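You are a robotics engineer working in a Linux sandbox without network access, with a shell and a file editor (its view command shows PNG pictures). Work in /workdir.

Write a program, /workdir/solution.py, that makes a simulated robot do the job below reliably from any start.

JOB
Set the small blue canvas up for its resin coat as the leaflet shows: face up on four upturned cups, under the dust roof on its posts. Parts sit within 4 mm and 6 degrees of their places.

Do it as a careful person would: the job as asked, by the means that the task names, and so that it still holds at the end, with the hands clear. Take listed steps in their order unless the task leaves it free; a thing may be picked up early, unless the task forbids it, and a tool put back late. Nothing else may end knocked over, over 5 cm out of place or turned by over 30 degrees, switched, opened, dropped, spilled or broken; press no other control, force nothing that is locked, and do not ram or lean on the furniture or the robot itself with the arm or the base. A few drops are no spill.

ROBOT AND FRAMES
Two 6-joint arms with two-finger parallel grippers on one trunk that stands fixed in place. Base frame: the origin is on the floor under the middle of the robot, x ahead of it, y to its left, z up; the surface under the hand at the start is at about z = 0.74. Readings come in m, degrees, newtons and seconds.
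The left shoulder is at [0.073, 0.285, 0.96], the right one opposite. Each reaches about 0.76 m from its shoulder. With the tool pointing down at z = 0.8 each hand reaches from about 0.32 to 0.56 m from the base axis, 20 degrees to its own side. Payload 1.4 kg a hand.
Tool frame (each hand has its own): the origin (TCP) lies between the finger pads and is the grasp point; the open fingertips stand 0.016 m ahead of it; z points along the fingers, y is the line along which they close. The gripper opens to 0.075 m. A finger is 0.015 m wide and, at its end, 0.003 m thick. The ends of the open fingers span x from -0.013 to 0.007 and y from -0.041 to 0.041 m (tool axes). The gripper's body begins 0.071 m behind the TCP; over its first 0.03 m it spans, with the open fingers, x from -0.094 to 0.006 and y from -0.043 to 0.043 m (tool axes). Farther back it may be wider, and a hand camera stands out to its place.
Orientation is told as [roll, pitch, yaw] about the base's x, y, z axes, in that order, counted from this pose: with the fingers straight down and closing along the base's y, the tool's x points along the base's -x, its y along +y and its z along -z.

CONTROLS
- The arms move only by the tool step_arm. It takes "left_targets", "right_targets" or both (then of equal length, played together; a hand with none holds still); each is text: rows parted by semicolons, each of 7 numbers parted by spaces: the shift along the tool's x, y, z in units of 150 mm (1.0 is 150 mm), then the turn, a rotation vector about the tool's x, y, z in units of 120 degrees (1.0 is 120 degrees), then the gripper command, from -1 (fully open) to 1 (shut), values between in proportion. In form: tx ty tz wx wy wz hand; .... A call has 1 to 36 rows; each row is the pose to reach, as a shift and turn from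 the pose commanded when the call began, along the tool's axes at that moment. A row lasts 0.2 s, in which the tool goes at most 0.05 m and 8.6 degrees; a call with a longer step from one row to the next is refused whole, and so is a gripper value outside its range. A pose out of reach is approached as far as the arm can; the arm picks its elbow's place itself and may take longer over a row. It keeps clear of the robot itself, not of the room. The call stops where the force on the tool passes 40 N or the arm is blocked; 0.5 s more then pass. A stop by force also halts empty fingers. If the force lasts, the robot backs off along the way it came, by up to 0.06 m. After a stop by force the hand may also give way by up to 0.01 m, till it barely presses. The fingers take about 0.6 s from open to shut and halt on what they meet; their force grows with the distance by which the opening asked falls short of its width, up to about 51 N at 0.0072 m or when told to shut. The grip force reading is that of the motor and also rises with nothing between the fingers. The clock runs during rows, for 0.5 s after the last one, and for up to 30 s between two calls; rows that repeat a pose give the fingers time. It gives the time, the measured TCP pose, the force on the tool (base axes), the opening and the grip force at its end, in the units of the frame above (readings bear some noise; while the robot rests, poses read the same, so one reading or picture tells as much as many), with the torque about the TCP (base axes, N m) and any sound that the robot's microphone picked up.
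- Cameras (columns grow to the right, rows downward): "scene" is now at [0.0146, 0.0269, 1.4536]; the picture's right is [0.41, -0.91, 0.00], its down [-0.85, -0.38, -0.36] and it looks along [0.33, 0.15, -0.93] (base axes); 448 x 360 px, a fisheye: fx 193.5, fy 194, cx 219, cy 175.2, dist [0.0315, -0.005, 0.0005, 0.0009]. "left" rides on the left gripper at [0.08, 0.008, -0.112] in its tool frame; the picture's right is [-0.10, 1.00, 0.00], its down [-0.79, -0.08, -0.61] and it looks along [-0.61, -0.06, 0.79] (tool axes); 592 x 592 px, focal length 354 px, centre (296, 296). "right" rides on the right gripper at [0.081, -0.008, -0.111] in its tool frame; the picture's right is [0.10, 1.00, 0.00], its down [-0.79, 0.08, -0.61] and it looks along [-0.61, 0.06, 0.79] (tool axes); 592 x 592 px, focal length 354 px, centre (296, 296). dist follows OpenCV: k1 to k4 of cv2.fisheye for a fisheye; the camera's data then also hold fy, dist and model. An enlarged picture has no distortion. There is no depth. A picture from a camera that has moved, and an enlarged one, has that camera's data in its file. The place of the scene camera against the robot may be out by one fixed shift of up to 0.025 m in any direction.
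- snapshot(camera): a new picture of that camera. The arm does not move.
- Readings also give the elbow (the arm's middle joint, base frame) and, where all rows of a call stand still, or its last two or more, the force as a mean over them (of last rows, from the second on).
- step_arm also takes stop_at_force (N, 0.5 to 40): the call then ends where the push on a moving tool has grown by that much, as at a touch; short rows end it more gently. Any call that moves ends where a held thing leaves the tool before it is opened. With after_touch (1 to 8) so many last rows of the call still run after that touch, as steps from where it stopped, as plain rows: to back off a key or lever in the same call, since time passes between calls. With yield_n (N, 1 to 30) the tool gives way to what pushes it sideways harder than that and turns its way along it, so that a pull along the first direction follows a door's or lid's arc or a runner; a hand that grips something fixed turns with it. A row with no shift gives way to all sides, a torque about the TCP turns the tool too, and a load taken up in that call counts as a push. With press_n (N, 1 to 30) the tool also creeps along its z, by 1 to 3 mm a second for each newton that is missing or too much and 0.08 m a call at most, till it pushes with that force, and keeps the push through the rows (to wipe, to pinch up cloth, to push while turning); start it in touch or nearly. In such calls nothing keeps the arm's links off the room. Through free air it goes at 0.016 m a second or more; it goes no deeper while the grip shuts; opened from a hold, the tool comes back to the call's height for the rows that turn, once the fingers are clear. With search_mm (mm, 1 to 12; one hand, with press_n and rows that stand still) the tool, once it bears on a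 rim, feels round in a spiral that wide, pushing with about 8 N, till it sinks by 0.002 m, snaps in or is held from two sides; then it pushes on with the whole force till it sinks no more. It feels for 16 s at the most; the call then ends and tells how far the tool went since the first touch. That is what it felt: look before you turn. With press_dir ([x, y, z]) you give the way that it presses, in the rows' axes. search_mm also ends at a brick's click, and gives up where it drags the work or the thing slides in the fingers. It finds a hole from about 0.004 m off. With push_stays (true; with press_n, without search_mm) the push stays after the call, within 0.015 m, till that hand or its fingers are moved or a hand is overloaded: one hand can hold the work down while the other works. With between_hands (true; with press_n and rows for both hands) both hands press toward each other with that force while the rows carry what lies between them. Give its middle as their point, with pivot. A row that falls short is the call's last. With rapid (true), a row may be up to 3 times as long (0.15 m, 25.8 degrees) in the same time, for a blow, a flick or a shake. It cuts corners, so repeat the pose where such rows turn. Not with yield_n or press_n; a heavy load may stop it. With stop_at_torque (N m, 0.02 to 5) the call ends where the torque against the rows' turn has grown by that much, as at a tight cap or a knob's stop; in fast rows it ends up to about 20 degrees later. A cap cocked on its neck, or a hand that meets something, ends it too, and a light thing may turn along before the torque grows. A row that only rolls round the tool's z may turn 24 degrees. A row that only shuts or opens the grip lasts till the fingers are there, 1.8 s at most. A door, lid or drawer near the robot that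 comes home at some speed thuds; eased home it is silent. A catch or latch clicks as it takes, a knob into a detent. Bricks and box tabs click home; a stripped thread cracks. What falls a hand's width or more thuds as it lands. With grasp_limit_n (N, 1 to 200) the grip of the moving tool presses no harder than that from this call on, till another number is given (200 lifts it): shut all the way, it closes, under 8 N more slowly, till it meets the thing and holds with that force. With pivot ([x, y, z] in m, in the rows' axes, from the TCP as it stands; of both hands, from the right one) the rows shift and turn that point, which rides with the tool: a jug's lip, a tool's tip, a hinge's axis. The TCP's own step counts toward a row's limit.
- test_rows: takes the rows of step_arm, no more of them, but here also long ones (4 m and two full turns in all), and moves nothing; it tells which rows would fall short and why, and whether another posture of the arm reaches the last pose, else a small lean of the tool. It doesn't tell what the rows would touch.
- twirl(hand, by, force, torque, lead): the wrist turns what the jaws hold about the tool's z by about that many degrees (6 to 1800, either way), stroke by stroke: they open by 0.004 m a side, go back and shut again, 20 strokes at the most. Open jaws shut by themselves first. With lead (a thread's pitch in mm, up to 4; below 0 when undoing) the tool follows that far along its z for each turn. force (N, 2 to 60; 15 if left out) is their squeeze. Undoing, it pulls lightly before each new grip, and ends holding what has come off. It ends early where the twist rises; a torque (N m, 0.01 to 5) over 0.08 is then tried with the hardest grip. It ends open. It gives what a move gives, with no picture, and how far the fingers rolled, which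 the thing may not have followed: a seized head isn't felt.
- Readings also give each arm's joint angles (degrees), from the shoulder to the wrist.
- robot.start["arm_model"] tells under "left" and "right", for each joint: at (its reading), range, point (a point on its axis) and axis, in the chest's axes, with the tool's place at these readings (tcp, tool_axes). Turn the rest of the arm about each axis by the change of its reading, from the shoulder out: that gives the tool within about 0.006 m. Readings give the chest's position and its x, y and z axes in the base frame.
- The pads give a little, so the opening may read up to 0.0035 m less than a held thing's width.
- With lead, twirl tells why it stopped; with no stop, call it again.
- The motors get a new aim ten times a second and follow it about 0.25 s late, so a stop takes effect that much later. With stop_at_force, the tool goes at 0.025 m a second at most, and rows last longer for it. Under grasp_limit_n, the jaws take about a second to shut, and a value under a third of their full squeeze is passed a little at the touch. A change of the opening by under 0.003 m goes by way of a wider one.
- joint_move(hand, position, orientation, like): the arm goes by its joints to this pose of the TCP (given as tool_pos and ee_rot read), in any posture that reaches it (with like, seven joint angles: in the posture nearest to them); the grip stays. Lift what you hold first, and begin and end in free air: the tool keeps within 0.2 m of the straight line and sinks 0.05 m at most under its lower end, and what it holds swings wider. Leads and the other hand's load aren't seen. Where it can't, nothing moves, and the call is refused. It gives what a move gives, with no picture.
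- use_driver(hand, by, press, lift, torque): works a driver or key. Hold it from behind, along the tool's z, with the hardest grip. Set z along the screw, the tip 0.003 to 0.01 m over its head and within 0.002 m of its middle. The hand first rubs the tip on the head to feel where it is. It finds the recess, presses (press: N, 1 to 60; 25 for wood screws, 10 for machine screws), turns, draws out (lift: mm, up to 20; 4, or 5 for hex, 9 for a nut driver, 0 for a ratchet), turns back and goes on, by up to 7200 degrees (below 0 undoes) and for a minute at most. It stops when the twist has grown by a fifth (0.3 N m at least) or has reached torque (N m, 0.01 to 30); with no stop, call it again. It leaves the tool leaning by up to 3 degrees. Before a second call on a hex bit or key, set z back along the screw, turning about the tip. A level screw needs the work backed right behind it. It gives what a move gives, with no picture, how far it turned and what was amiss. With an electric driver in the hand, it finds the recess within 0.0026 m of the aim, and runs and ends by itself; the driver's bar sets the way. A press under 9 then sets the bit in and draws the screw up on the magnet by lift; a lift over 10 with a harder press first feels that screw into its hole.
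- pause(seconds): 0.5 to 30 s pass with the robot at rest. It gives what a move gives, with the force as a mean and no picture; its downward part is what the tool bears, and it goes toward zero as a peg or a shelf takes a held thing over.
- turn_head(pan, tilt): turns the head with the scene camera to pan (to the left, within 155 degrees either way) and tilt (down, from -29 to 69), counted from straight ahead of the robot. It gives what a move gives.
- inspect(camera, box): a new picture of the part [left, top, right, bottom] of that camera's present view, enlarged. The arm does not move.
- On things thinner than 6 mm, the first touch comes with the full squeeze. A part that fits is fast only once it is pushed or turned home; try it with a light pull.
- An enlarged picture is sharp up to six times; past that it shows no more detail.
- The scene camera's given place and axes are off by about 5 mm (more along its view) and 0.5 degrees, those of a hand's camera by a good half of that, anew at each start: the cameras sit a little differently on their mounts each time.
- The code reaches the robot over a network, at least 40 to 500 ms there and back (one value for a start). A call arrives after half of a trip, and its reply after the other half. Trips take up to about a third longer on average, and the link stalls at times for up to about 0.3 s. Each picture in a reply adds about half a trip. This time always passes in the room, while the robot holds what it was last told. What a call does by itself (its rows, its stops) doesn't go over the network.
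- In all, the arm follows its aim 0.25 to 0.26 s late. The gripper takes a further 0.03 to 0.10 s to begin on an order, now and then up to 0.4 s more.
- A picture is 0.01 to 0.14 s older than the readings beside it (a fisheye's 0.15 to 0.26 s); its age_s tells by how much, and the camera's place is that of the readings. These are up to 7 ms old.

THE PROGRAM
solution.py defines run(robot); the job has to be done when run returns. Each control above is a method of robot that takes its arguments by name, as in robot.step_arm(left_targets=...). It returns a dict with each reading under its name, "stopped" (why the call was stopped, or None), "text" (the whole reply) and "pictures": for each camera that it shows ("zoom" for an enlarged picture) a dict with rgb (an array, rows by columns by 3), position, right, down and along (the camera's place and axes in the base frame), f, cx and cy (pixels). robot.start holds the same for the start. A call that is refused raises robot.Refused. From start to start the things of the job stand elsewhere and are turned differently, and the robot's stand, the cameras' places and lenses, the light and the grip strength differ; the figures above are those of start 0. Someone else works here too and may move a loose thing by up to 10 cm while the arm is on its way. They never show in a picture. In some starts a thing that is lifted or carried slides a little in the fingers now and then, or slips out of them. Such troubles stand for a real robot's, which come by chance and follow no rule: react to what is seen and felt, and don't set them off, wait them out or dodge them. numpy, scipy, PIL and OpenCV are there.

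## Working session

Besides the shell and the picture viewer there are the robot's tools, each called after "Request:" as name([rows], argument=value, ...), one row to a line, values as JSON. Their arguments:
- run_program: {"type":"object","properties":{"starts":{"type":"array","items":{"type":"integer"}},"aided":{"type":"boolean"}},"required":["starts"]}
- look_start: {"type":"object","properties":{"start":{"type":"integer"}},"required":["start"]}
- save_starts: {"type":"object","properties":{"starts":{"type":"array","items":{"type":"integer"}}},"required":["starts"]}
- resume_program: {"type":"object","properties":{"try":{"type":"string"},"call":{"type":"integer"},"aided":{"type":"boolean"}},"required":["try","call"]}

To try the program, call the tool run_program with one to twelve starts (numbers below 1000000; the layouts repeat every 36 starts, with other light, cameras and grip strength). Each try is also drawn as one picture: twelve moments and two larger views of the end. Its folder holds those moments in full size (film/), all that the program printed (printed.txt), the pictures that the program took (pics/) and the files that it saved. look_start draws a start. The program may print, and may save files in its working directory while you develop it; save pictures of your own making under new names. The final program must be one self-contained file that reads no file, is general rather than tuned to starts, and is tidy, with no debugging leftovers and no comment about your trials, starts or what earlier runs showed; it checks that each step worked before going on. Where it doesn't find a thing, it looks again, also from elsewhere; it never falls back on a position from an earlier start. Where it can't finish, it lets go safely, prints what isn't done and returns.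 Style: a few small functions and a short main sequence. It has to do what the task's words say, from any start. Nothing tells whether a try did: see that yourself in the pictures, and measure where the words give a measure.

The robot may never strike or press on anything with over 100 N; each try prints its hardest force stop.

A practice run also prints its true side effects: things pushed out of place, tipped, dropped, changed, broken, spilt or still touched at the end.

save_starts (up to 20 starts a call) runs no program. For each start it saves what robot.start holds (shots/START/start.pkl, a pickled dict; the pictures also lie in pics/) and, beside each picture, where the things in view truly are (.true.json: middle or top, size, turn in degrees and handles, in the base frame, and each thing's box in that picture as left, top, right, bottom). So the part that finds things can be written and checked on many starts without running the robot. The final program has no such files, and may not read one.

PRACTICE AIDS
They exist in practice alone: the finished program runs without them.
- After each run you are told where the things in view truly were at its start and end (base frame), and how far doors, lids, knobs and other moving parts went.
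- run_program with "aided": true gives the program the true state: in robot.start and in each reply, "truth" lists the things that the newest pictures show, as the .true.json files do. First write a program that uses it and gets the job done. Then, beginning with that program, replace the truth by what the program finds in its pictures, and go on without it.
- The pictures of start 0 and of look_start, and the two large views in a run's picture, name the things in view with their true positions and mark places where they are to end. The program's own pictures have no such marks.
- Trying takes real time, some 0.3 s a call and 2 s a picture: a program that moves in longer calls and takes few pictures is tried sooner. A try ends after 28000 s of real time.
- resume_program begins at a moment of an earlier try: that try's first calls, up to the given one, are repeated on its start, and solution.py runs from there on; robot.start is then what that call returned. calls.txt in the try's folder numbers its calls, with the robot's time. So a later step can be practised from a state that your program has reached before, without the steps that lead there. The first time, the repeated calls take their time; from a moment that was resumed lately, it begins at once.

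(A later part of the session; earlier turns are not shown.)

```bash
cd /workdir && wc -l src/*.py && cat src/10_geom.py src/40_kin.py src/50_arm.py
```

```text
   70 src/10_geom.py
  150 src/20_vision.py
  185 src/30_shapes.py
   65 src/40_kin.py
  231 src/50_arm.py
  181 src/60_bench.py
  257 src/70_handle.py
  104 src/80_job.py
   30 src/base0.py
   47 src/dbg.py
   93 src/dev.py
   19 src/kin0.py
   16 src/mot0.py
   20 src/t_all.py
   22 src/t_cal.py
   16 src/t_cup.py
   20 src/t_dith.py
   17 src/x1.py
   19 src/x2.py
 1562 total
import itertools

import cv2
import numpy as np
from numpy.linalg import inv, norm
from scipy import ndimage
from scipy.optimize import least_squares
from scipy.spatial.transform import Rotation


class Trouble(Exception):
    """A step did not work as meant."""


# ---------------------------------------------------------------- poses (4 x 4; m, degrees)


def pose(place=(0, 0, 0), axes=np.eye(3)):
    out = np.eye(4)
    out[:3, :3], out[:3, 3] = axes, place
    return out


def shift(x=0, y=0, z=0):
    return pose((x, y, z))


def turn(axis, degrees):
    i, j = {"x": (1, 2), "y": (2, 0), "z": (0, 1)}[axis]
    c, s = np.cos(np.radians(degrees)), np.sin(np.radians(degrees))
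    out = np.tile(np.eye(4), np.shape(degrees) + (1, 1))
    out[..., i, i], out[..., i, j], out[..., j, i], out[..., j, j] = c, -s, s, c
    return out


def from_vector(v):
    """The pose of a shift and a rotation vector, six numbers in all."""
    return pose(v[:3], Rotation.from_rotvec(v[3:], degrees=True).as_matrix())


def to_vector(at):
    return np.r_[at[:3, 3], Rotation.from_matrix(at[:3, :3]).as_rotvec(degrees=True)]


def apply(at, points):
    """Points moved by a pose, or a list of points moved by each of many poses."""
    place = at[:3, 3] if at.ndim == 2 else at[..., None, :3, 3]
    return np.asarray(points) @ np.swapaxes(at[..., :3, :3], -1, -2) + place


def yaw(at):
    return np.degrees(np.arctan2(at[1, 0] - at[0, 1], at[0, 0] + at[1, 1]))


def lean(at):
    return np.degrees(np.arccos(np.clip(at[2, 2], -1, 1)))


def wrap(degrees, period=360):
    return (degrees + period / 2) % period - period / 2


def apart(a, b):
    return norm(a[:2, 3] - b[:2, 3])


def about(frame, spread):
    """A spread of shifts and turns along the axes of a frame, as a spread of the origin's pose."""
    axes = frame[:3, :3]
    return np.block([[axes, np.radians(np.cross(frame[:3, 3], axes.T).T)], [0 * axes, axes]]) * spread

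# ---------------------------------------------------------------- the arms' geometry

SIDES = {"left": 1, "right": -1}
DOWN = turn("y", 180)
LIMITS = np.array([[-140, -84, 24, -84, -80, -114], [140, 114, 171, 84, 80, 114]])
FULL_OPEN = .075
PINCH = shift(-.003, 0, .008)  # the middle of the pads' ends, in the tool's frame
# Balls (x, y, z, radius in mm) that stand for one shut finger, a wedge, and for the rest of the hand.
FINGER_BALLS = np.array([[x, thick - r, z, r] for z, back, thick, r, count in
                         [(10, -10, 4, 7, 2), (-3, -22, 6, 7, 2), (-18, -36, 10, 8, 3), (-35, -55, 17, 9, 3),
                          (-55, -97, 24, 8, 6), (-66, -97, 24, 7, 5)]
                         for x in np.linspace(9 - r, back + r, count)]) / 1000
HAND_BALLS = np.array([[x, y, -85, 16] for x in (-10, -44, -80) for y in (-30, 0, 30)]
                      + [[-44, 0, z, 33] for z in (-115, -145, -170)]
                      + [[-85, 0, -112, 18], [87, 0, -121, 24], [52, 0, -120, 12], [20, 0, -120, 12]]) / 1000
# Convex pieces (mm) that cover half of the shut hand in its own camera's picture.
HAND_MASK = [[(9, -1, 15), (9, 4, 15), (-5, -1, 18), (-19, -1, 3), (-29, -1, -14), (9, 9, -13), (9, -1, -13)],
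             [(9, 9, -12), (9, -1, -12), (-29, -1, -12), (-55, -1, -60), (9, -1, -70), (9, 26, -50), (9, 32, -70)],
             [(8, -45, -64.5), (8, 32, -64.5), (-20, 45, -100), (-20, 30, -140), (-20, -45, -140)]]


def links(side, q):
    """Poses of the shoulder, elbow, two wrist links and tool for (many sets of) joint angles."""
    q = np.moveaxis(q, -1, 0)
    shoulder = shift(.06, .3 * SIDES[side], .96) @ turn("z", q[0]) @ shift(.02) @ turn("y", q[1])
    elbow = shoulder @ shift(z=.264) @ turn("y", q[2] - 90)
    upper_wrist = elbow @ shift(.245, 0, .06) @ turn("y", q[3] - 90)
    wrist = upper_wrist @ shift(z=-.074) @ turn("x", q[4])
    return shoulder, elbow, upper_wrist, wrist, wrist @ turn("z", q[5]) @ shift(-.044, 0, -.1663) @ DOWN


def joint_angles(side, tool):
    """Joint angles for (many) tool poses; beyond reach the elbow's falls under its limit."""
    x, y, z = np.moveaxis((tool @ [.044, 0, .1663, -1])[..., :3] * -1 - [.06, .3 * SIDES[side], .96], -1, 0)
    swing = np.arctan2(y, x)
    m = turn("z", -np.degrees(swing)) @ tool @ DOWN
    pitch = np.arctan2(m[..., 0, 2], m[..., 2, 2])
    out, up = np.hypot(x, y) - .02 + .074 * np.sin(pitch), z + .074 * np.cos(pitch)
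    span, a, b = np.hypot(out, up), .264, np.hypot(.245, .06)
    lift = np.arctan2(out, up) - np.arccos(np.clip((a * a + span ** 2 - b * b) / (2 * a * span), -1, 1))
    bend = (np.arccos(np.clip((span ** 2 - a * a - b * b) / (2 * a * b), -1, 1)) + np.arctan2(.06, .245)
            - 5 * np.maximum(span - a - b, 0))
    return np.degrees(np.stack([swing, lift, bend, pitch + np.pi - lift - bend,
                                -np.arcsin(np.clip(m[..., 1, 2], -1, 1)),
                                np.arctan2(m[..., 1, 0], m[..., 1, 1])], -1))


def arm_balls(frames, opening):
    """Centres and radii of the balls that stand for an arm."""
    shoulder, elbow, upper_wrist, _, tool = frames
    finger = FINGER_BALLS + [0, opening / 2, 0, 0]
    sets = [(tool, np.vstack([finger, finger * [1, -1, 1, 1], HAND_BALLS])),
            (upper_wrist, np.array([[0, 0, 0, .042], [.065, 0, -.074, .036], [.05, 0, -.03, .03]])),
            (elbow, np.array([[0, 0, 0, .05]] + [[x, 0, .06, .035] for x in (.06, .11, .16, .2)])),
            (shoulder, np.array([[0, 0, z, .036] for z in (.1, .15, .2)]))]
    return (np.concatenate([apply(at, balls[:, :3]) for at, balls in sets], -2),
            np.concatenate([balls[:, 3] for _, balls in sets]))


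def line(start, end, count):
    """That many poses on the straight way from start to end, the end included."""
    move = to_vector(inv(start) @ end)
    return np.array([start @ from_vector(move * (i + 1) / count) for i in range(count)])


# ---------------------------------------------------------------- moving an arm

# A fading shake of the joints' aims, about as wide as their friction, lets them settle.
SHAKE = np.array([.7, 1.8, -1.8, 1.3, .95, .95])
ROOM = [solid(1, 1.5, 0, TABLE, at=shift(1.1)), solid(.155, .42, .86, .895), rod(.06, 0, 1.6)]


def camera_pose(picture):
    u, _, v = np.linalg.svd(np.array([picture["right"], picture["down"], picture["along"]]).T)
    return pose(picture["position"], u @ v)


class Arm:
    """One arm. Its poses are true ones, in the frame in which the head camera maps the table."""

    def __init__(self, bench, side):
        self.bench, self.side = bench, side
        self.error = np.zeros(9)  # the joints' offsets and the shoulder's shift
        self.local = pose()  # what the last look adds to these errors, near where it was taken
        self.aim = self.joints()  # the joint angles last ordered
        self.aim_sure = self.calibrated = False
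        self.opening = FULL_OPEN
        self.held = None  # the part in the fingers
        self.source = None  # the tool's pose where that was picked up
        self.taken = self.hold = None  # its pose in the tool's frame, as picked up and as last seen
        picture = bench.now["pictures"][side]
        mount = inv(self.reading()) @ camera_pose(picture)
        fingers = Fit(View(picture, mount), lambda _: finger_edges(self.width()), pose(), [.004] * 3 + [.05] * 3)
        self.mount = inv(fingers.at) @ mount if fingers.share > .5 else mount
        self.rest = np.array([75 * SIDES[side], -2, 100, 74, 0, 0])

    def reading(self):
        axes = Rotation.from_euler("xyz", self.bench.now[self.side + "_ee_rot"], degrees=True).as_matrix()
        return pose(self.bench.now[self.side + "_tool_pos"], axes) @ DOWN

    def width(self):
        return self.bench.now[self.side + "_grip_width"]

    def joints(self):
        return joint_angles(self.side, self.reading())

    def frames(self, q):
        base = self.local @ pose(self.error[6:])
        return [base @ at for at in links(self.side, q + self.error[:6])]

    def tool(self):
        return self.frames(self.joints())[-1]

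    def aimed(self):
        return self.frames(self.aim)[-1]

    def lead(self):
        """The move by which the aim is ahead of the tool, as under a load."""
        return self.aimed() @ inv(self.tool())

    def solve(self, tool):
        return joint_angles(self.side, inv(self.local @ pose(self.error[6:])) @ tool) - self.error[:6]

    def learn(self, sightings):
        """Fits the arm's errors to pairs of joint readings and true tool poses."""
        def misfit(error):
            gaps = [to_vector(inv(true) @ pose(error[6:]) @ links(self.side, q + error[:6])[-1])
                    / ([.0017] * 3 + [.3] * 3) for q, true in sightings]
            return np.concatenate(gaps + [error / [.5, .7, .7, 3, 2.5, 5, .02, .02, .005]])
        self.error = least_squares(misfit, self.error, x_scale=[1] * 6 + [.005] * 3, loss="soft_l1", f_scale=2).x

    def slack(self, q):
        """Degrees left to the nearest joint limit."""
        true = q + self.error[:6] - np.clip(self.error[:6], -3, 3)
        return np.minimum(np.minimum(q, true) - LIMITS[0], LIMITS[1] - np.maximum(q, true)).min(-1)

    def clearance(self, q, solids, opening):
        centres, radii = arm_balls(self.frames(q), opening)
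        return (distance(centres, solids) - radii).min(-1)

    def obstacles(self, *but):
        other = self.bench.arms["left" if self.side == "right" else "right"]
        centres, radii = arm_balls(other.frames(other.joints()), FULL_OPEN)
        low, high = (centres - radii[:, None]).min(0), (centres + radii[:, None]).max(0)
        return (ROOM + [(pose((low + high) / 2), (high - low) / 2, 0)]
                + [s for part in self.bench.parts if part not in (self.held, *but) for s in part.solids()])

    def strain(self, tools, opening, part, margin=1):
        """How awkward each tool pose is: near a joint's limit, near an obstacle, the wrist bent."""
        q = self.solve(tools)
        tight = np.maximum(0, 1 - self.slack(q) / (14 * margin))
        near = np.maximum(0, 1 - self.clearance(q, self.obstacles(part), opening) / (.012 * margin))
        straight = np.maximum(0, 80 - q[..., 2]) / 20
        return 10 * tight ** 2 + 10 * near ** 2 + straight ** 2 + (q[..., 4] / 70) ** 2 + (q[..., 5] / 110) ** 2

    def play(self, path, openings=None, **options):
        """Sends a list of joint angles as rows of tool poses."""
        openings = np.broadcast_to(self.opening if openings is None else openings, len(path))
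        for first in range(0, len(path), 36):
            back = inv(links(self.side, self.aim)[-1])
            chunk = slice(first, first + 36)
            rows = [np.r_[to_vector(back @ at) / ([.15] * 3 + [120] * 3), np.clip(1 - 2 * gap / FULL_OPEN, -1, 1)]
                    for at, gap in zip(links(self.side, np.array(path[chunk]))[-1], openings[chunk])]
            text = "; ".join(" ".join(f"{value:.6f}" for value in row) for row in rows)
            reply = self.bench.call("step_arm", **{self.side + "_targets": text}, **options)
            self.aim, self.opening = path[chunk][-1], openings[chunk][-1]
            if self.held:
                self.held.at = self.tool() @ self.hold
            if reply["stopped"]:
                self.aim, self.aim_sure = self.joints(), False
                raise Trouble(f"the {self.side} arm stopped: {reply['stopped']}")

    def jump(self, q):
        """Goes by the robot's own joint move, after which the aim is known exactly."""
        at = links(self.side, q)[-1]
        angles = Rotation.from_matrix((at @ DOWN)[:3, :3]).as_euler("xyz", degrees=True)
        reply = self.bench.call("joint_move", hand=self.side, position=at[:3, 3].tolist(),
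                                orientation=angles.tolist())
        self.aim_sure = not reply["stopped"]
        self.aim = q if self.aim_sure else self.joints()

    def glide(self, target, pace=.008, settle=14, opening=None):
        """Moves the tool straight to a pose, or through poses, by pace a row, and lets it settle."""
        poses = target
        if np.ndim(target) == 2:
            start = self.aimed()
            move = to_vector(inv(start) @ target)
            poses = line(start, target, int(max(norm(move[:3]) / pace, norm(move[3:]) / 3)) + 1)
        path = self.solve(poses)
        if self.slack(path[-1]) < -3.5:
            raise Trouble(f"the {self.side} arm cannot reach there")
        fade = np.r_[np.full(len(path), .8), np.linspace(1, 0, settle)] * bool(settle)
        path = np.vstack([path] + [path[-1]] * settle)
        if opening is not None:
            opening = np.pad(np.broadcast_to(opening, len(poses)), (0, settle), "edge")
        self.play(path + np.outer(fade * (-1) ** np.arange(len(path)), SHAKE), opening)

    def step(self, way, pace=.003, settle=16):
        self.glide(shift(*way) @ self.aimed(), pace, settle)

    def route(self, goal):
        """A bowed way in joint space that keeps the arm and its load clear of everything."""
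        t = np.linspace(0, 1, 25)[:, None]
        straight, bows = self.aim + (goal - self.aim) * t, np.sin(np.pi * t * [1, 2, 3])
        solids, rng = self.obstacles(), np.random.default_rng(0)
        if self.held:
            load = apply(self.hold, self.held.shell())

        def costs(paths):
            frames = self.frames(paths)
            centres, radii = arm_balls(frames, self.width())
            room = (distance(centres, solids) - radii).min(-1)
            tipping = 0
            if self.held:
                room = np.minimum(room, distance(apply(frames[-1], load), solids).min(-1))
                tipping = (1 - (frames[-1] @ self.hold)[..., 2, 2]).mean(-1)
            way = np.pad(np.cumsum(norm(np.diff(frames[-1][..., :3, 3], axis=-2), axis=-1), -1), ((0, 0), (1, 0)))
            wanted = np.minimum(.03, np.minimum(room[:, :1] + .4 * way, room[:, -1:] + .4 * (way[:, -1:] - way)))
            short = np.maximum(wanted - room, 0)
            over = np.maximum(min(0, self.slack(straight).min()) - self.slack(paths), 0)
            return (way[:, -1] + norm(np.diff(paths, axis=-2), axis=-1).sum(-1) / 400 + 3 * tipping
                    + 30 * short.max(-1) + 60 * short.mean(-1) + .2 * over.max(-1)), short.max(-1)

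        best, spread = np.zeros((3, 6)), np.outer([1, .5, .35], [6, 16, 16, 16, 6, 6])
        for attempt in range(30):
            tries = np.concatenate([[best], best + rng.standard_normal((50, 3, 6)) * spread * rng.random((50, 1, 1))])
            cost, short = costs(straight + bows @ tries)
            best, spread = tries[cost.argmin()], spread * .93
            if attempt >= 5 and short[cost.argmin()] < .004:
                break
        if short[cost.argmin()] > .022:
            raise Trouble(f"the {self.side} arm finds no clear way")
        return straight + bows @ best

    def travel(self, goal, opening=None):
        """Goes through free air to a tool pose or to joint angles, starting and ending gently."""
        self.local = pose()
        if not self.aim_sure:
            self.jump(self.joints())
        path = self.route(self.solve(goal) if goal.ndim == 2 else goal)
        tools = links(self.side, path)[-1]
        moves = np.array([to_vector(step) for step in inv(tools[:-1]) @ tools[1:]])
        effort = np.r_[0, np.cumsum(np.max([norm(moves[:, :3], axis=1) / .04, norm(moves[:, 3:], axis=1) / 7.5,
                                            abs(np.diff(path, axis=0)).max(1) / 10], 0) + 1e-6)]
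        count = int(effort[-1]) + 4
        speed = np.minimum(np.minimum(np.arange(count), np.arange(count)[::-1]) + 1, 4)
        marks = np.cumsum(speed) / speed.sum() * effort[-1]
        self.play(np.array([np.interp(marks, effort, joint) for joint in path.T]).T, opening)

    def park(self):
        if abs(self.aim - self.rest).max() > 3:
            self.travel(self.rest)

    def grip(self, opening, force=200, rows=4):
        self.play([self.aim] * rows, opening, grasp_limit_n=force)

    def look(self):
        """A picture from the hand, with the hand itself masked."""
        tool = self.tool()
        view = View(self.bench.call("snapshot", camera=self.side)["pictures"][self.side], tool @ self.mount)
        for block, side in itertools.product(HAND_MASK, (1, -1)):
            view.cover(apply(tool, (np.array(block) / 1000 + [0, self.width() / 2, 0]) * [1, side, 1]))
        return view

    def register(self, part, metres=.004, degrees=.5, needed=True):
        """Looks at a mapped part and sets the hand's pose, which may be out by that much, right by it."""
        view = self.look()
        spread = about(inv(part.at) @ view.at, [metres] * 3 + [degrees] * 3)
        fit = Fit(view, part.unhidden(part.at, self.bench.parts), part.at, spread)
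        if fit.share > .5:
            self.local, spread = part.at @ inv(fit.at) @ self.local, fit.spread
        elif needed:
            raise Trouble(f"the {part.name} is not where it was")
        view.at = self.tool() @ self.mount
        return view, spread

    def calibrate(self):
        """Looks at the tray from several sides to learn how the true pose differs from the readings."""
        tray, sightings, self.error = self.bench.the("tray"), [], np.zeros(9)
        around, tilt, roll = np.random.default_rng(0).uniform([-120, -20, -25], [120, 30, 25], (600, 3)).T
        choices = self.solve(pose(tray.at[:3, 3]) @ turn("z", around) @ turn("y", -tilt) @ turn("x", roll)
                             @ DOWN @ pose(-apply(self.mount, [0, -.07, .29])))
        choices = choices[(self.slack(choices) > 15) & (self.clearance(choices, self.obstacles(), FULL_OPEN) > .07)]
        novelty = -abs(choices[:, 4:]).sum(1)
        for _ in range(4):
            q = choices[novelty.argmax()]
            novelty = np.minimum(novelty if sightings else np.inf, norm((choices - q) * [1, 1, 1, 1, 1, .5], axis=1))
            self.travel(q)
            self.register(tray, *((.008, 2) if sightings else (.016, 4)))
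            sightings.append((self.joints(), self.tool()))
            self.learn(sightings)
        self.park()
        if apart(self.bench.refit(tray).at, tray.at) > .002:
            raise Trouble("the tray has been moved")
        self.calibrated = True
```

```bash
cd /workdir && cat src/20_vision.py src/30_shapes.py
```

```text
# ---------------------------------------------------------------- fitting outlines to pictures
# An edge point is a row of: place, tangent, outward direction, and the change of
# (brightness, warmth, greenness) on crossing it outward; no change given means any change.


class View:
    """A pinhole picture, its camera's pose and the pixels that the robot does not cover."""

    def __init__(self, picture, at):
        self.rgb, self.at, self.f = picture["rgb"], at, picture["f"]
        self.centre = np.array([picture["cx"], picture["cy"]]) - .5
        self.smooth = cv2.GaussianBlur(self.rgb.astype(np.float32), (0, 0), .9)
        r, g, b = cv2.split(np.log(self.smooth + 12))
        self.tone = cv2.merge([(r + g + b) / 3, r - b, g - r])
        self.free = np.zeros(r.shape, np.uint8)
        self.free[3:-3, 3:-3] = 1

    def pixels(self, points):
        local = apply(inv(self.at), points)
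        return self.centre + self.f * local[..., :2] / np.maximum(local[..., 2:], .005)

    def cover(self, points):
        hull = cv2.convexHull(self.pixels(points).astype(np.int32))
        cv2.fillConvexPoly(self.free, hull, 0)


def sample(image, pixels):
    return cv2.remap(image, np.float32(pixels), None, cv2.INTER_LINEAR, borderMode=cv2.BORDER_REPLICATE)


def crossings(view, edges, at, reach):
    """Along each visible point's normal: edge strength, the point's motion with the pose, and colour."""
    points, axes = apply(at, edges[:, :3]), at[:3, :3]
    seen = sample(view.free, view.pixels(points)[None])[0] > 0 if len(points) else []
    if np.sum(seen) < 8:
        return np.zeros((0, 2 * reach + 1)), np.zeros((0, 6)), np.zeros((0, 2 * reach + 5, 3))
    edges, points = edges[seen], points[seen]
    pixels = view.pixels(points)
    rates = np.stack([view.pixels(points + 1e-5 * axis) - pixels for axis in axes.T], 1) / 1e-5
    normal = np.einsum("na,nap->np", edges[:, 3:6], rates)[:, ::-1] * [1, -1]
    pull = np.einsum("nap,np->na", rates, normal)
    scale = (np.sign(np.sum(pull * edges[:, 6:9], 1)) / (norm(normal, axis=1) + 1e-9))[:, None]
    normal, pull = normal * scale, pull * scale
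    across = pixels[:, None] + normal[:, None] * np.arange(-reach - 2, reach + 3)[:, None]
    tones = sample(view.tone, across)
    change, expected = tones[:, 4:] - tones[:, :-4], edges[:, 9:]
    size = np.sum(expected ** 2, 1)[:, None]
    strength = np.where(size > 0, np.einsum("nkc,nc->nk", change, expected) / (size + 1e-9),
                        norm(change, axis=2) / .15)
    return strength, np.c_[pull, np.radians(np.cross(edges[:, :3], pull))], sample(view.smooth, across)


def search(view, edges, at, spread):
    """The move within spread (a 6 x n root of a covariance) that lays most points on edges."""
    rates = crossings(view, edges, at, 1)[1]
    mean, cov = np.zeros(spread.shape[1]), np.eye(spread.shape[1]) * 1.5
    if not len(rates):
        return mean
    rates = rates @ spread
    reach = int(np.clip(3.5 * np.median(norm(rates, axis=1)), 8, 160))
    strength = np.clip(crossings(view, edges, at, reach)[0], 0, 1)
    draws = np.random.default_rng(0).standard_normal((3000, len(mean)))
    for _ in range(9):
        moves = mean + draws @ np.linalg.cholesky(cov).T
        offsets = moves @ rates.T
        width = max(1., .3 * np.median(offsets.std(0)))
        soft = ndimage.gaussian_filter1d(ndimage.maximum_filter1d(strength, int(2 * width) | 1), width / 2)
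        soft[:, [0, -1]] = 0
        index = np.clip(np.rint(offsets).astype(int) + reach, 0, 2 * reach)
        score = soft[np.arange(len(rates)), index].mean(1) - .004 * np.sum(moves ** 2, 1)
        best = moves[np.argsort(-score)[:60]]
        mean, cov = best.mean(0), np.atleast_2d(np.cov(best.T)) + .1 * cov
    return best[0]


def nearest_edges(strength, colours, reach):
    """Per point: the offset of the likeliest edge in pixels, and its strength up to 1."""
    left, mid, right = strength[:, :-2], strength[:, 1:-1], strength[:, 2:]
    peak = np.where((mid >= left) & (mid >= right) & (mid > .25), np.minimum(mid, 1), 0)
    offset, rows = np.arange(1 - reach, reach), np.arange(len(peak))
    best = np.argmax(peak * np.exp(-(offset / reach) ** 2 * 2), 1)
    steps = [colours[rows, best + i + 3] - colours[rows, best + i + 1] for i in range(3)]
    left, mid, right = (np.sum(step * steps[1], 1) for step in steps)
    fine = np.clip((right - left) / np.maximum(2 * (2 * mid - left - right), 1e-6), -1.2, 1.2)
    return np.where(peak[rows, best] > 0, offset[best] + fine, reach), peak[rows, best]


class Fit:
    """A shape fitted to a view: its pose, that pose's spread, the share of its edges found."""

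    def __init__(self, view, shape, guess, spread):
        spread = np.diag(spread) if np.ndim(spread) == 1 else spread
        move = search(view, shape((inv(guess) @ view.at)[:3, 3]), guess, spread)
        for reach in (9, 6, 4, 3, 3):
            at = guess @ from_vector(spread @ move)
            strength, rates, colours = crossings(view, shape((inv(at) @ view.at)[:3, 3]), at, reach)
            offset, weight = nearest_edges(strength, colours, reach)
            rates = rates @ spread
            wanted = offset + rates @ move
            for _ in range(4):
                trust = weight / (1 + ((wanted - rates @ move) / (reach / 3)) ** 2) ** 2
                information = rates.T * trust @ rates + np.eye(len(move))
                move = np.linalg.solve(information, rates.T @ (trust * wanted))
        self.at = guess @ from_vector(spread @ move)
        self.spread = spread @ inv(np.linalg.cholesky(information)).T
        self.count = np.sum((weight > 0) & (abs(wanted - rates @ move) < 1.5))
        self.share = self.count / max(len(weight), 20)
        self.hidden = len(weight) < 20


def edge_maps(view, change, warmth, blur):
    """For 16 directions: where an edge of that kind, with that warmth inside it, is near."""
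    maps = []
    for angle in np.arange(16) * np.pi / 8:
        outer, inner = (cv2.warpAffine(view.tone, np.array([[1, 0, -d * np.cos(angle)], [0, 1, -d * np.sin(angle)]]),
                                       view.free.shape[::-1], borderMode=cv2.BORDER_REPLICATE) for d in (1.5, -1.5))
        step = outer - inner
        strength = step @ change / (change @ change) if any(change) else norm(step, axis=2) / .15
        maps.append(strength * (warmth[0] < inner[..., 1]) * (inner[..., 1] < warmth[1]) * view.free)
    maps = np.float32(np.clip(maps, 0, 1) * (maps > .9 * np.max(maps, 0)))
    return np.array([cv2.blur(cv2.dilate(m, np.ones((blur, blur))), (3, 3)) for m in maps])


def candidates(view, shape, warmth, places, turns, count):
    """The likeliest poses of a shape among a grid of places and a list of turns."""
    maps, best, best_turn = {}, np.zeros(places.shape[:2]), np.zeros(places.shape[:2], int)
    for (k, turned), strip in itertools.product(enumerate(turns), np.array_split(range(len(places)), 4)):
        edges = shape(apply(inv(turned), view.at[:3, 3] - places[strip].mean((0, 1))))
        edges = edges[np.linspace(0, len(edges) - 1, 56).astype(int)]
        points = places[strip][:, :, None] + apply(turned, edges[:, :3])
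        pixels = view.pixels(points)
        along, out = (view.pixels(points + .001 * edges[:, i:i + 3] @ turned[:3, :3].T) - pixels for i in (3, 6))
        flip = np.sign(along[..., 1] * out[..., 0] - along[..., 0] * out[..., 1])
        sector = np.rint(np.arctan2(-along[..., 0] * flip, along[..., 1] * flip) * 8 / np.pi).astype(int) % 16
        u, v = np.moveaxis(np.clip(pixels + .5, 0, np.array(view.free.shape[::-1]) - 1).astype(int), -1, 0)
        score = 0
        for i, change in enumerate(edges[:, 9:]):
            if tuple(change) not in maps:
                maps[tuple(change)] = edge_maps(view, change, warmth, 7)
            score = score + maps[tuple(change)][sector[..., i], v[..., i], u[..., i]]
        best_turn[strip] = np.where(score > best[strip], k, best_turn[strip])
        best[strip] = np.maximum(score, best[strip])
    poses = []
    for _ in range(count):
        i, j = np.unravel_index(best.argmax(), best.shape)
        poses.append(pose(places[i, j]) @ turns[best_turn[i, j]])
        best[norm(places - places[i, j], axis=2) < .03] = 0
    return poses


# ---------------------------------------------------------------- the parts' shapes
# A part's frame lies in the middle of its foot, z upward.

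WARMER, COLDER, BRIGHTER, DARKER, REDDER, ANY = np.array(
    [[0, .25, 0], [0, -.2, 0], [.2, 0, 0], [-.1, 0, 0], [0, 0, -.3], [0, 0, 0]])


def ring(radius, z, change, half=(0, 0), centre=(0, 0), gap=.004):
    """Edge points of a level circle or, with half sides, of a rounded rectangle."""
    count = int(np.clip(1.6 * radius / gap, 0 if any(half) else 6, 12))
    rows = []
    for k, (sx, sy) in enumerate([(1, 1), (-1, 1), (-1, -1), (1, -1)]):
        corner, following = np.multiply(half, (sx, sy)), np.multiply(half, (-sy, sx))
        steps = int(norm(following - corner) / gap + .1)
        rows += [[*corner, k + (i + .5) / count] for i in range(count)]
        rows += [[*(corner + (following - corner) * (i + .5) / steps), k + 1] for i in range(steps)]
    x, y, quarter = np.array(rows).T
    c, s, o = np.cos(quarter * np.pi / 2), np.sin(quarter * np.pi / 2), np.zeros(len(x))
    return np.c_[centre[0] + x + radius * c, centre[1] + y + radius * s, o + z,
                 -s, c, o, c, s, o, np.tile(change, (len(x), 1))]


def outline(eye, profile, change, sides=0, ends=(True, True), **where):
    """Silhouette, seen from eye, of the convex solid through rings that are given as (radius, z)."""
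    widest = max(profile)[0]
    base = ring(widest, 0, change, **where)
    rings = [base[:, :3] + base[:, 6:9] * (radius - widest) + [0, 0, z] for radius, z in profile]
    facing = [np.sum(np.cross(base[:, 3:6], upper - lower) * (eye - lower), 1) > 0
              for lower, upper in zip(rings, rings[1:])]
    facing = [eye[2] < profile[0][1]] + facing + [eye[2] > profile[-1][1]]
    parts = [np.c_[points, base[:, 3:]][below != above] for points, below, above in zip(rings, facing, facing[1:])]
    parts = parts[not ends[0]:len(parts) - (not ends[1])]
    if sides:
        low, high = max(zip(profile, profile[1:]), key=lambda pair: pair[1][1] - pair[0][1])
        middle = np.r_[where.get("centre", (0, 0)), low[1]]
        slope, away = (high[0] - low[0]) / (high[1] - low[1]), eye - middle
        cosine = (low[0] + slope * away[2]) / (norm(away[:2]) + 1e-9)
        for sign in (1, -1) if abs(cosine) < 1 else ():
            angle = np.arctan2(away[1], away[0]) + sign * np.arccos(cosine)
            out = np.array([np.cos(angle), np.sin(angle), 0])
            up = out * slope + [0, 0, 1]
            parts.append([np.r_[middle + out * low[0] + up * (high[1] - low[1]) * (i + .5) / sides,
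                                up, out, change] for i in range(sides)])
    return np.vstack(parts)


CORNERS = np.array([(1, 1), (-1, 1), (-1, -1), (1, -1)])
PADS, SOCKETS = CORNERS * .05, CORNERS * (.105, .085)
SLOTS = [(0, y) for y in (-.066, -.022, .022, .066)]
TABLE, FLOOR, SOCKET_TOP, BLOCK_TOP = .74, .004, .026, .035
CUP_HEIGHT, CANVAS_HALF, CANVAS_THICK, POST_LENGTH, SKIRT = .045, .075, .018, .12, .02
LEAFLET_FACE = shift(y=-.094) @ turn("x", 62)
FINGER = np.array([[7.3, 1.9, 13.2], [7.1, 6.6, -12.6], [6.9, 23, -51.2],
                   [-5.1, .3, 16.5], [-18.4, .3, 1.8], [-28.2, .3, -14]]) / 1000


def tray_edges(eye):
    return np.vstack([outline(eye, [(.0117, FLOOR), (.0117, .014)], WARMER, half=(.113, .093))]
                     + [ring(.0062, SOCKET_TOP, BRIGHTER, centre=c) for c in SOCKETS]
                     + [ring(.0115, SOCKET_TOP, DARKER, centre=c) for c in SOCKETS]
                     + [ring(.0202, .008, DARKER, centre=c) for c in PADS])


def cup_edges(eye):
    return outline(eye, [(.0255, 0), (.0189, CUP_HEIGHT)], WARMER, sides=6, gap=.003)


def canvas_edges(eye):
    return np.vstack([outline(eye, [(.002, .0005), (.002, .0175)], change, half=(.073, .073), gap=gap)
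                      for change, gap in [(WARMER, .004), (ANY, .006)]])


def post_edges(eye):
    profile = [(.0037, 0), (.0057, .0025), (.0057, .1175), (.0037, POST_LENGTH)]
    return np.vstack([outline(eye, profile, change, sides=16, gap=.0012) for change in (COLDER, ANY)])


def holder_edges(eye):
    return ring(.001, .026, ANY, half=(.021, .085))


def full_holder_edges(eye):
    return np.vstack([holder_edges(eye)] + [
        outline(eye, [(.0057, .026), (.0057, .122)], ANY, sides=16, ends=(False, True), centre=c) for c in SLOTS])


def knob_edges(eye):
    return np.vstack([outline(eye, [(.0142, .04), (.0142, .051)], REDDER, sides=3, ends=(False, True), gap=.002),
                      outline(eye, [(.0135, .022), (.0135, .03)], REDDER, ends=(True, False))])


def roof_edges(eye):
    return np.vstack([outline(eye, [(.0063, 0), (.0063, .0215)], WARMER, half=(.113, .093)), knob_edges(eye)])


def leaflet_edges(_):
    edges = ring(.001, 0, DARKER * 1.5, half=(.209, .147), centre=(0, .148), gap=.008)
    axes = LEAFLET_FACE[:3, :3].T
    return np.c_[apply(LEAFLET_FACE, edges[:, :3]), edges[:, 3:6] @ axes, edges[:, 6:9] @ axes, edges[:, 9:]]


def finger_edges(width):
    rows = []
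    for side in (1, -1):
        p = (FINGER + [0, width / 2, 0]) * [1, side, 1]
        rows += [np.r_[p[0] - [0, side * .001, 0], 0, 1, 0, 1, 0, 1, .3, 0, 0]] * 3
        rows += [np.r_[p[i] + (p[i + 1] - p[i]) * t, p[i + 1] - p[i], 0, side * out, 0, .3, 0, 0]
                 for i, out in [(0, 1), (1, 1), (3, -1), (4, -1)] for t in np.linspace(.08, .92, 12)]
    return np.array(rows)


def solid(half_x, half_y, low, high, rounding=0, at=np.eye(4)):
    """An upright box with rounded corners: its middle's pose, half sizes and corner radius."""
    return at @ shift(z=(low + high) / 2), np.array([half_x, half_y, (high - low) / 2]), rounding


def rod(radius, low, high, centre=(0, 0)):
    return solid(radius, radius, low, high, radius, shift(*centre))


def distance(points, solids):
    """Each point's distance from the nearest solid, negative inside."""
    flat, least = np.reshape(points, (-1, 3)), 1.
    for at, half, rounding in solids:
        x, y, z = (abs(apply(inv(at), flat)) - half + [rounding, rounding, 0]).T
        side = np.hypot(np.maximum(x, 0), np.maximum(y, 0)) + np.minimum(np.maximum(x, y), 0) - rounding
        least = np.minimum(least, np.hypot(np.maximum(side, 0), np.maximum(z, 0))
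                           + np.minimum(np.maximum(side, z), 0))
    return np.broadcast_to(least, len(flat)).reshape(np.shape(points)[:-1])


# name: edges, solids, turn that leaves it looking the same, range of its colour's warmth
KINDS = {
    "tray": (tray_edges, [solid(.125, .105, 0, .014, .012)] + [rod(.012, 0, SOCKET_TOP, c) for c in SOCKETS],
             180, (-.3, .6)),
    "cup": (cup_edges, [rod(.0255, 0, .015), rod(.0235, .015, .03), rod(.021, .03, CUP_HEIGHT)], 0, (-2, -.1)),
    "canvas": (canvas_edges, [solid(CANVAS_HALF, CANVAS_HALF, 0, CANVAS_THICK)], 90, (-3, .5)),
    "block": (None, [solid(.05, .05, 0, BLOCK_TOP)], 90, None),
    "holder": (holder_edges, [solid(.022, .086, 0, .026)], 180, (.35, 1.2)),
    "post": (post_edges, [rod(.006, 0, POST_LENGTH)], 0, (.5, 1.3)),
    "roof": (roof_edges, [solid(.119, .099, 0, .022), rod(.014, .022, .052)], 180, (-.3, .65)),
    "leaflet": (leaflet_edges, [solid(.21, .149, -.06, 0, at=LEAFLET_FACE @ shift(y=.149)),
                                solid(.2, .085, 0, .03)], 360, (-.3, .6)),
}


class Part:
    """A thing on the table, with its pose as last seen."""

    def __init__(self, name, at=None):
        self.name, self.at = name, at
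        self.place = None  # where it belongs, in the tray's frame
        self.touched = self.lost = False
        self.tries = 0
        self.edges, self.body, self.period, self.warmth = KINDS[name]

    def solids(self, at=None):
        return [((self.at if at is None else at) @ own, half, rounding) for own, half, rounding in self.body]

    def corners(self, at=None):
        signs = np.array(list(itertools.product((1, -1), repeat=3)))
        return np.vstack([apply(own, signs * half) for own, half, _ in self.solids(at)])

    def shell(self):
        """Points spread over its body, in its own frame."""
        points = []
        for own, half, rounding in self.body:
            grid = np.array(list(itertools.product(*[np.linspace(-h, h, int(h / .012) + 2) for h in half])))
            if rounding == half[0]:
                grid[:, :2] /= np.maximum(norm(grid[:, :2], axis=1, keepdims=True) / rounding, 1)
            points.append(apply(own, grid[(grid[:, 2] < half[2]) | (half[2] > .02)]))
        return np.vstack(points)

    def unhidden(self, at, others):
        """Its shape at that pose, less the edge points that other parts hide."""
        solids = [s for other in others if other is not self for s in other.solids()]

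        def shape(eye):
            edges = self.edges(eye)
            rays = eye - edges[:, :3]
            steps = np.arange(.004, .2, .004)[:, None, None] * rays / norm(rays, axis=1)[:, None]
            return edges[distance(apply(at, edges[:, :3] + steps), solids).min(0) > .001]
        return shape
```

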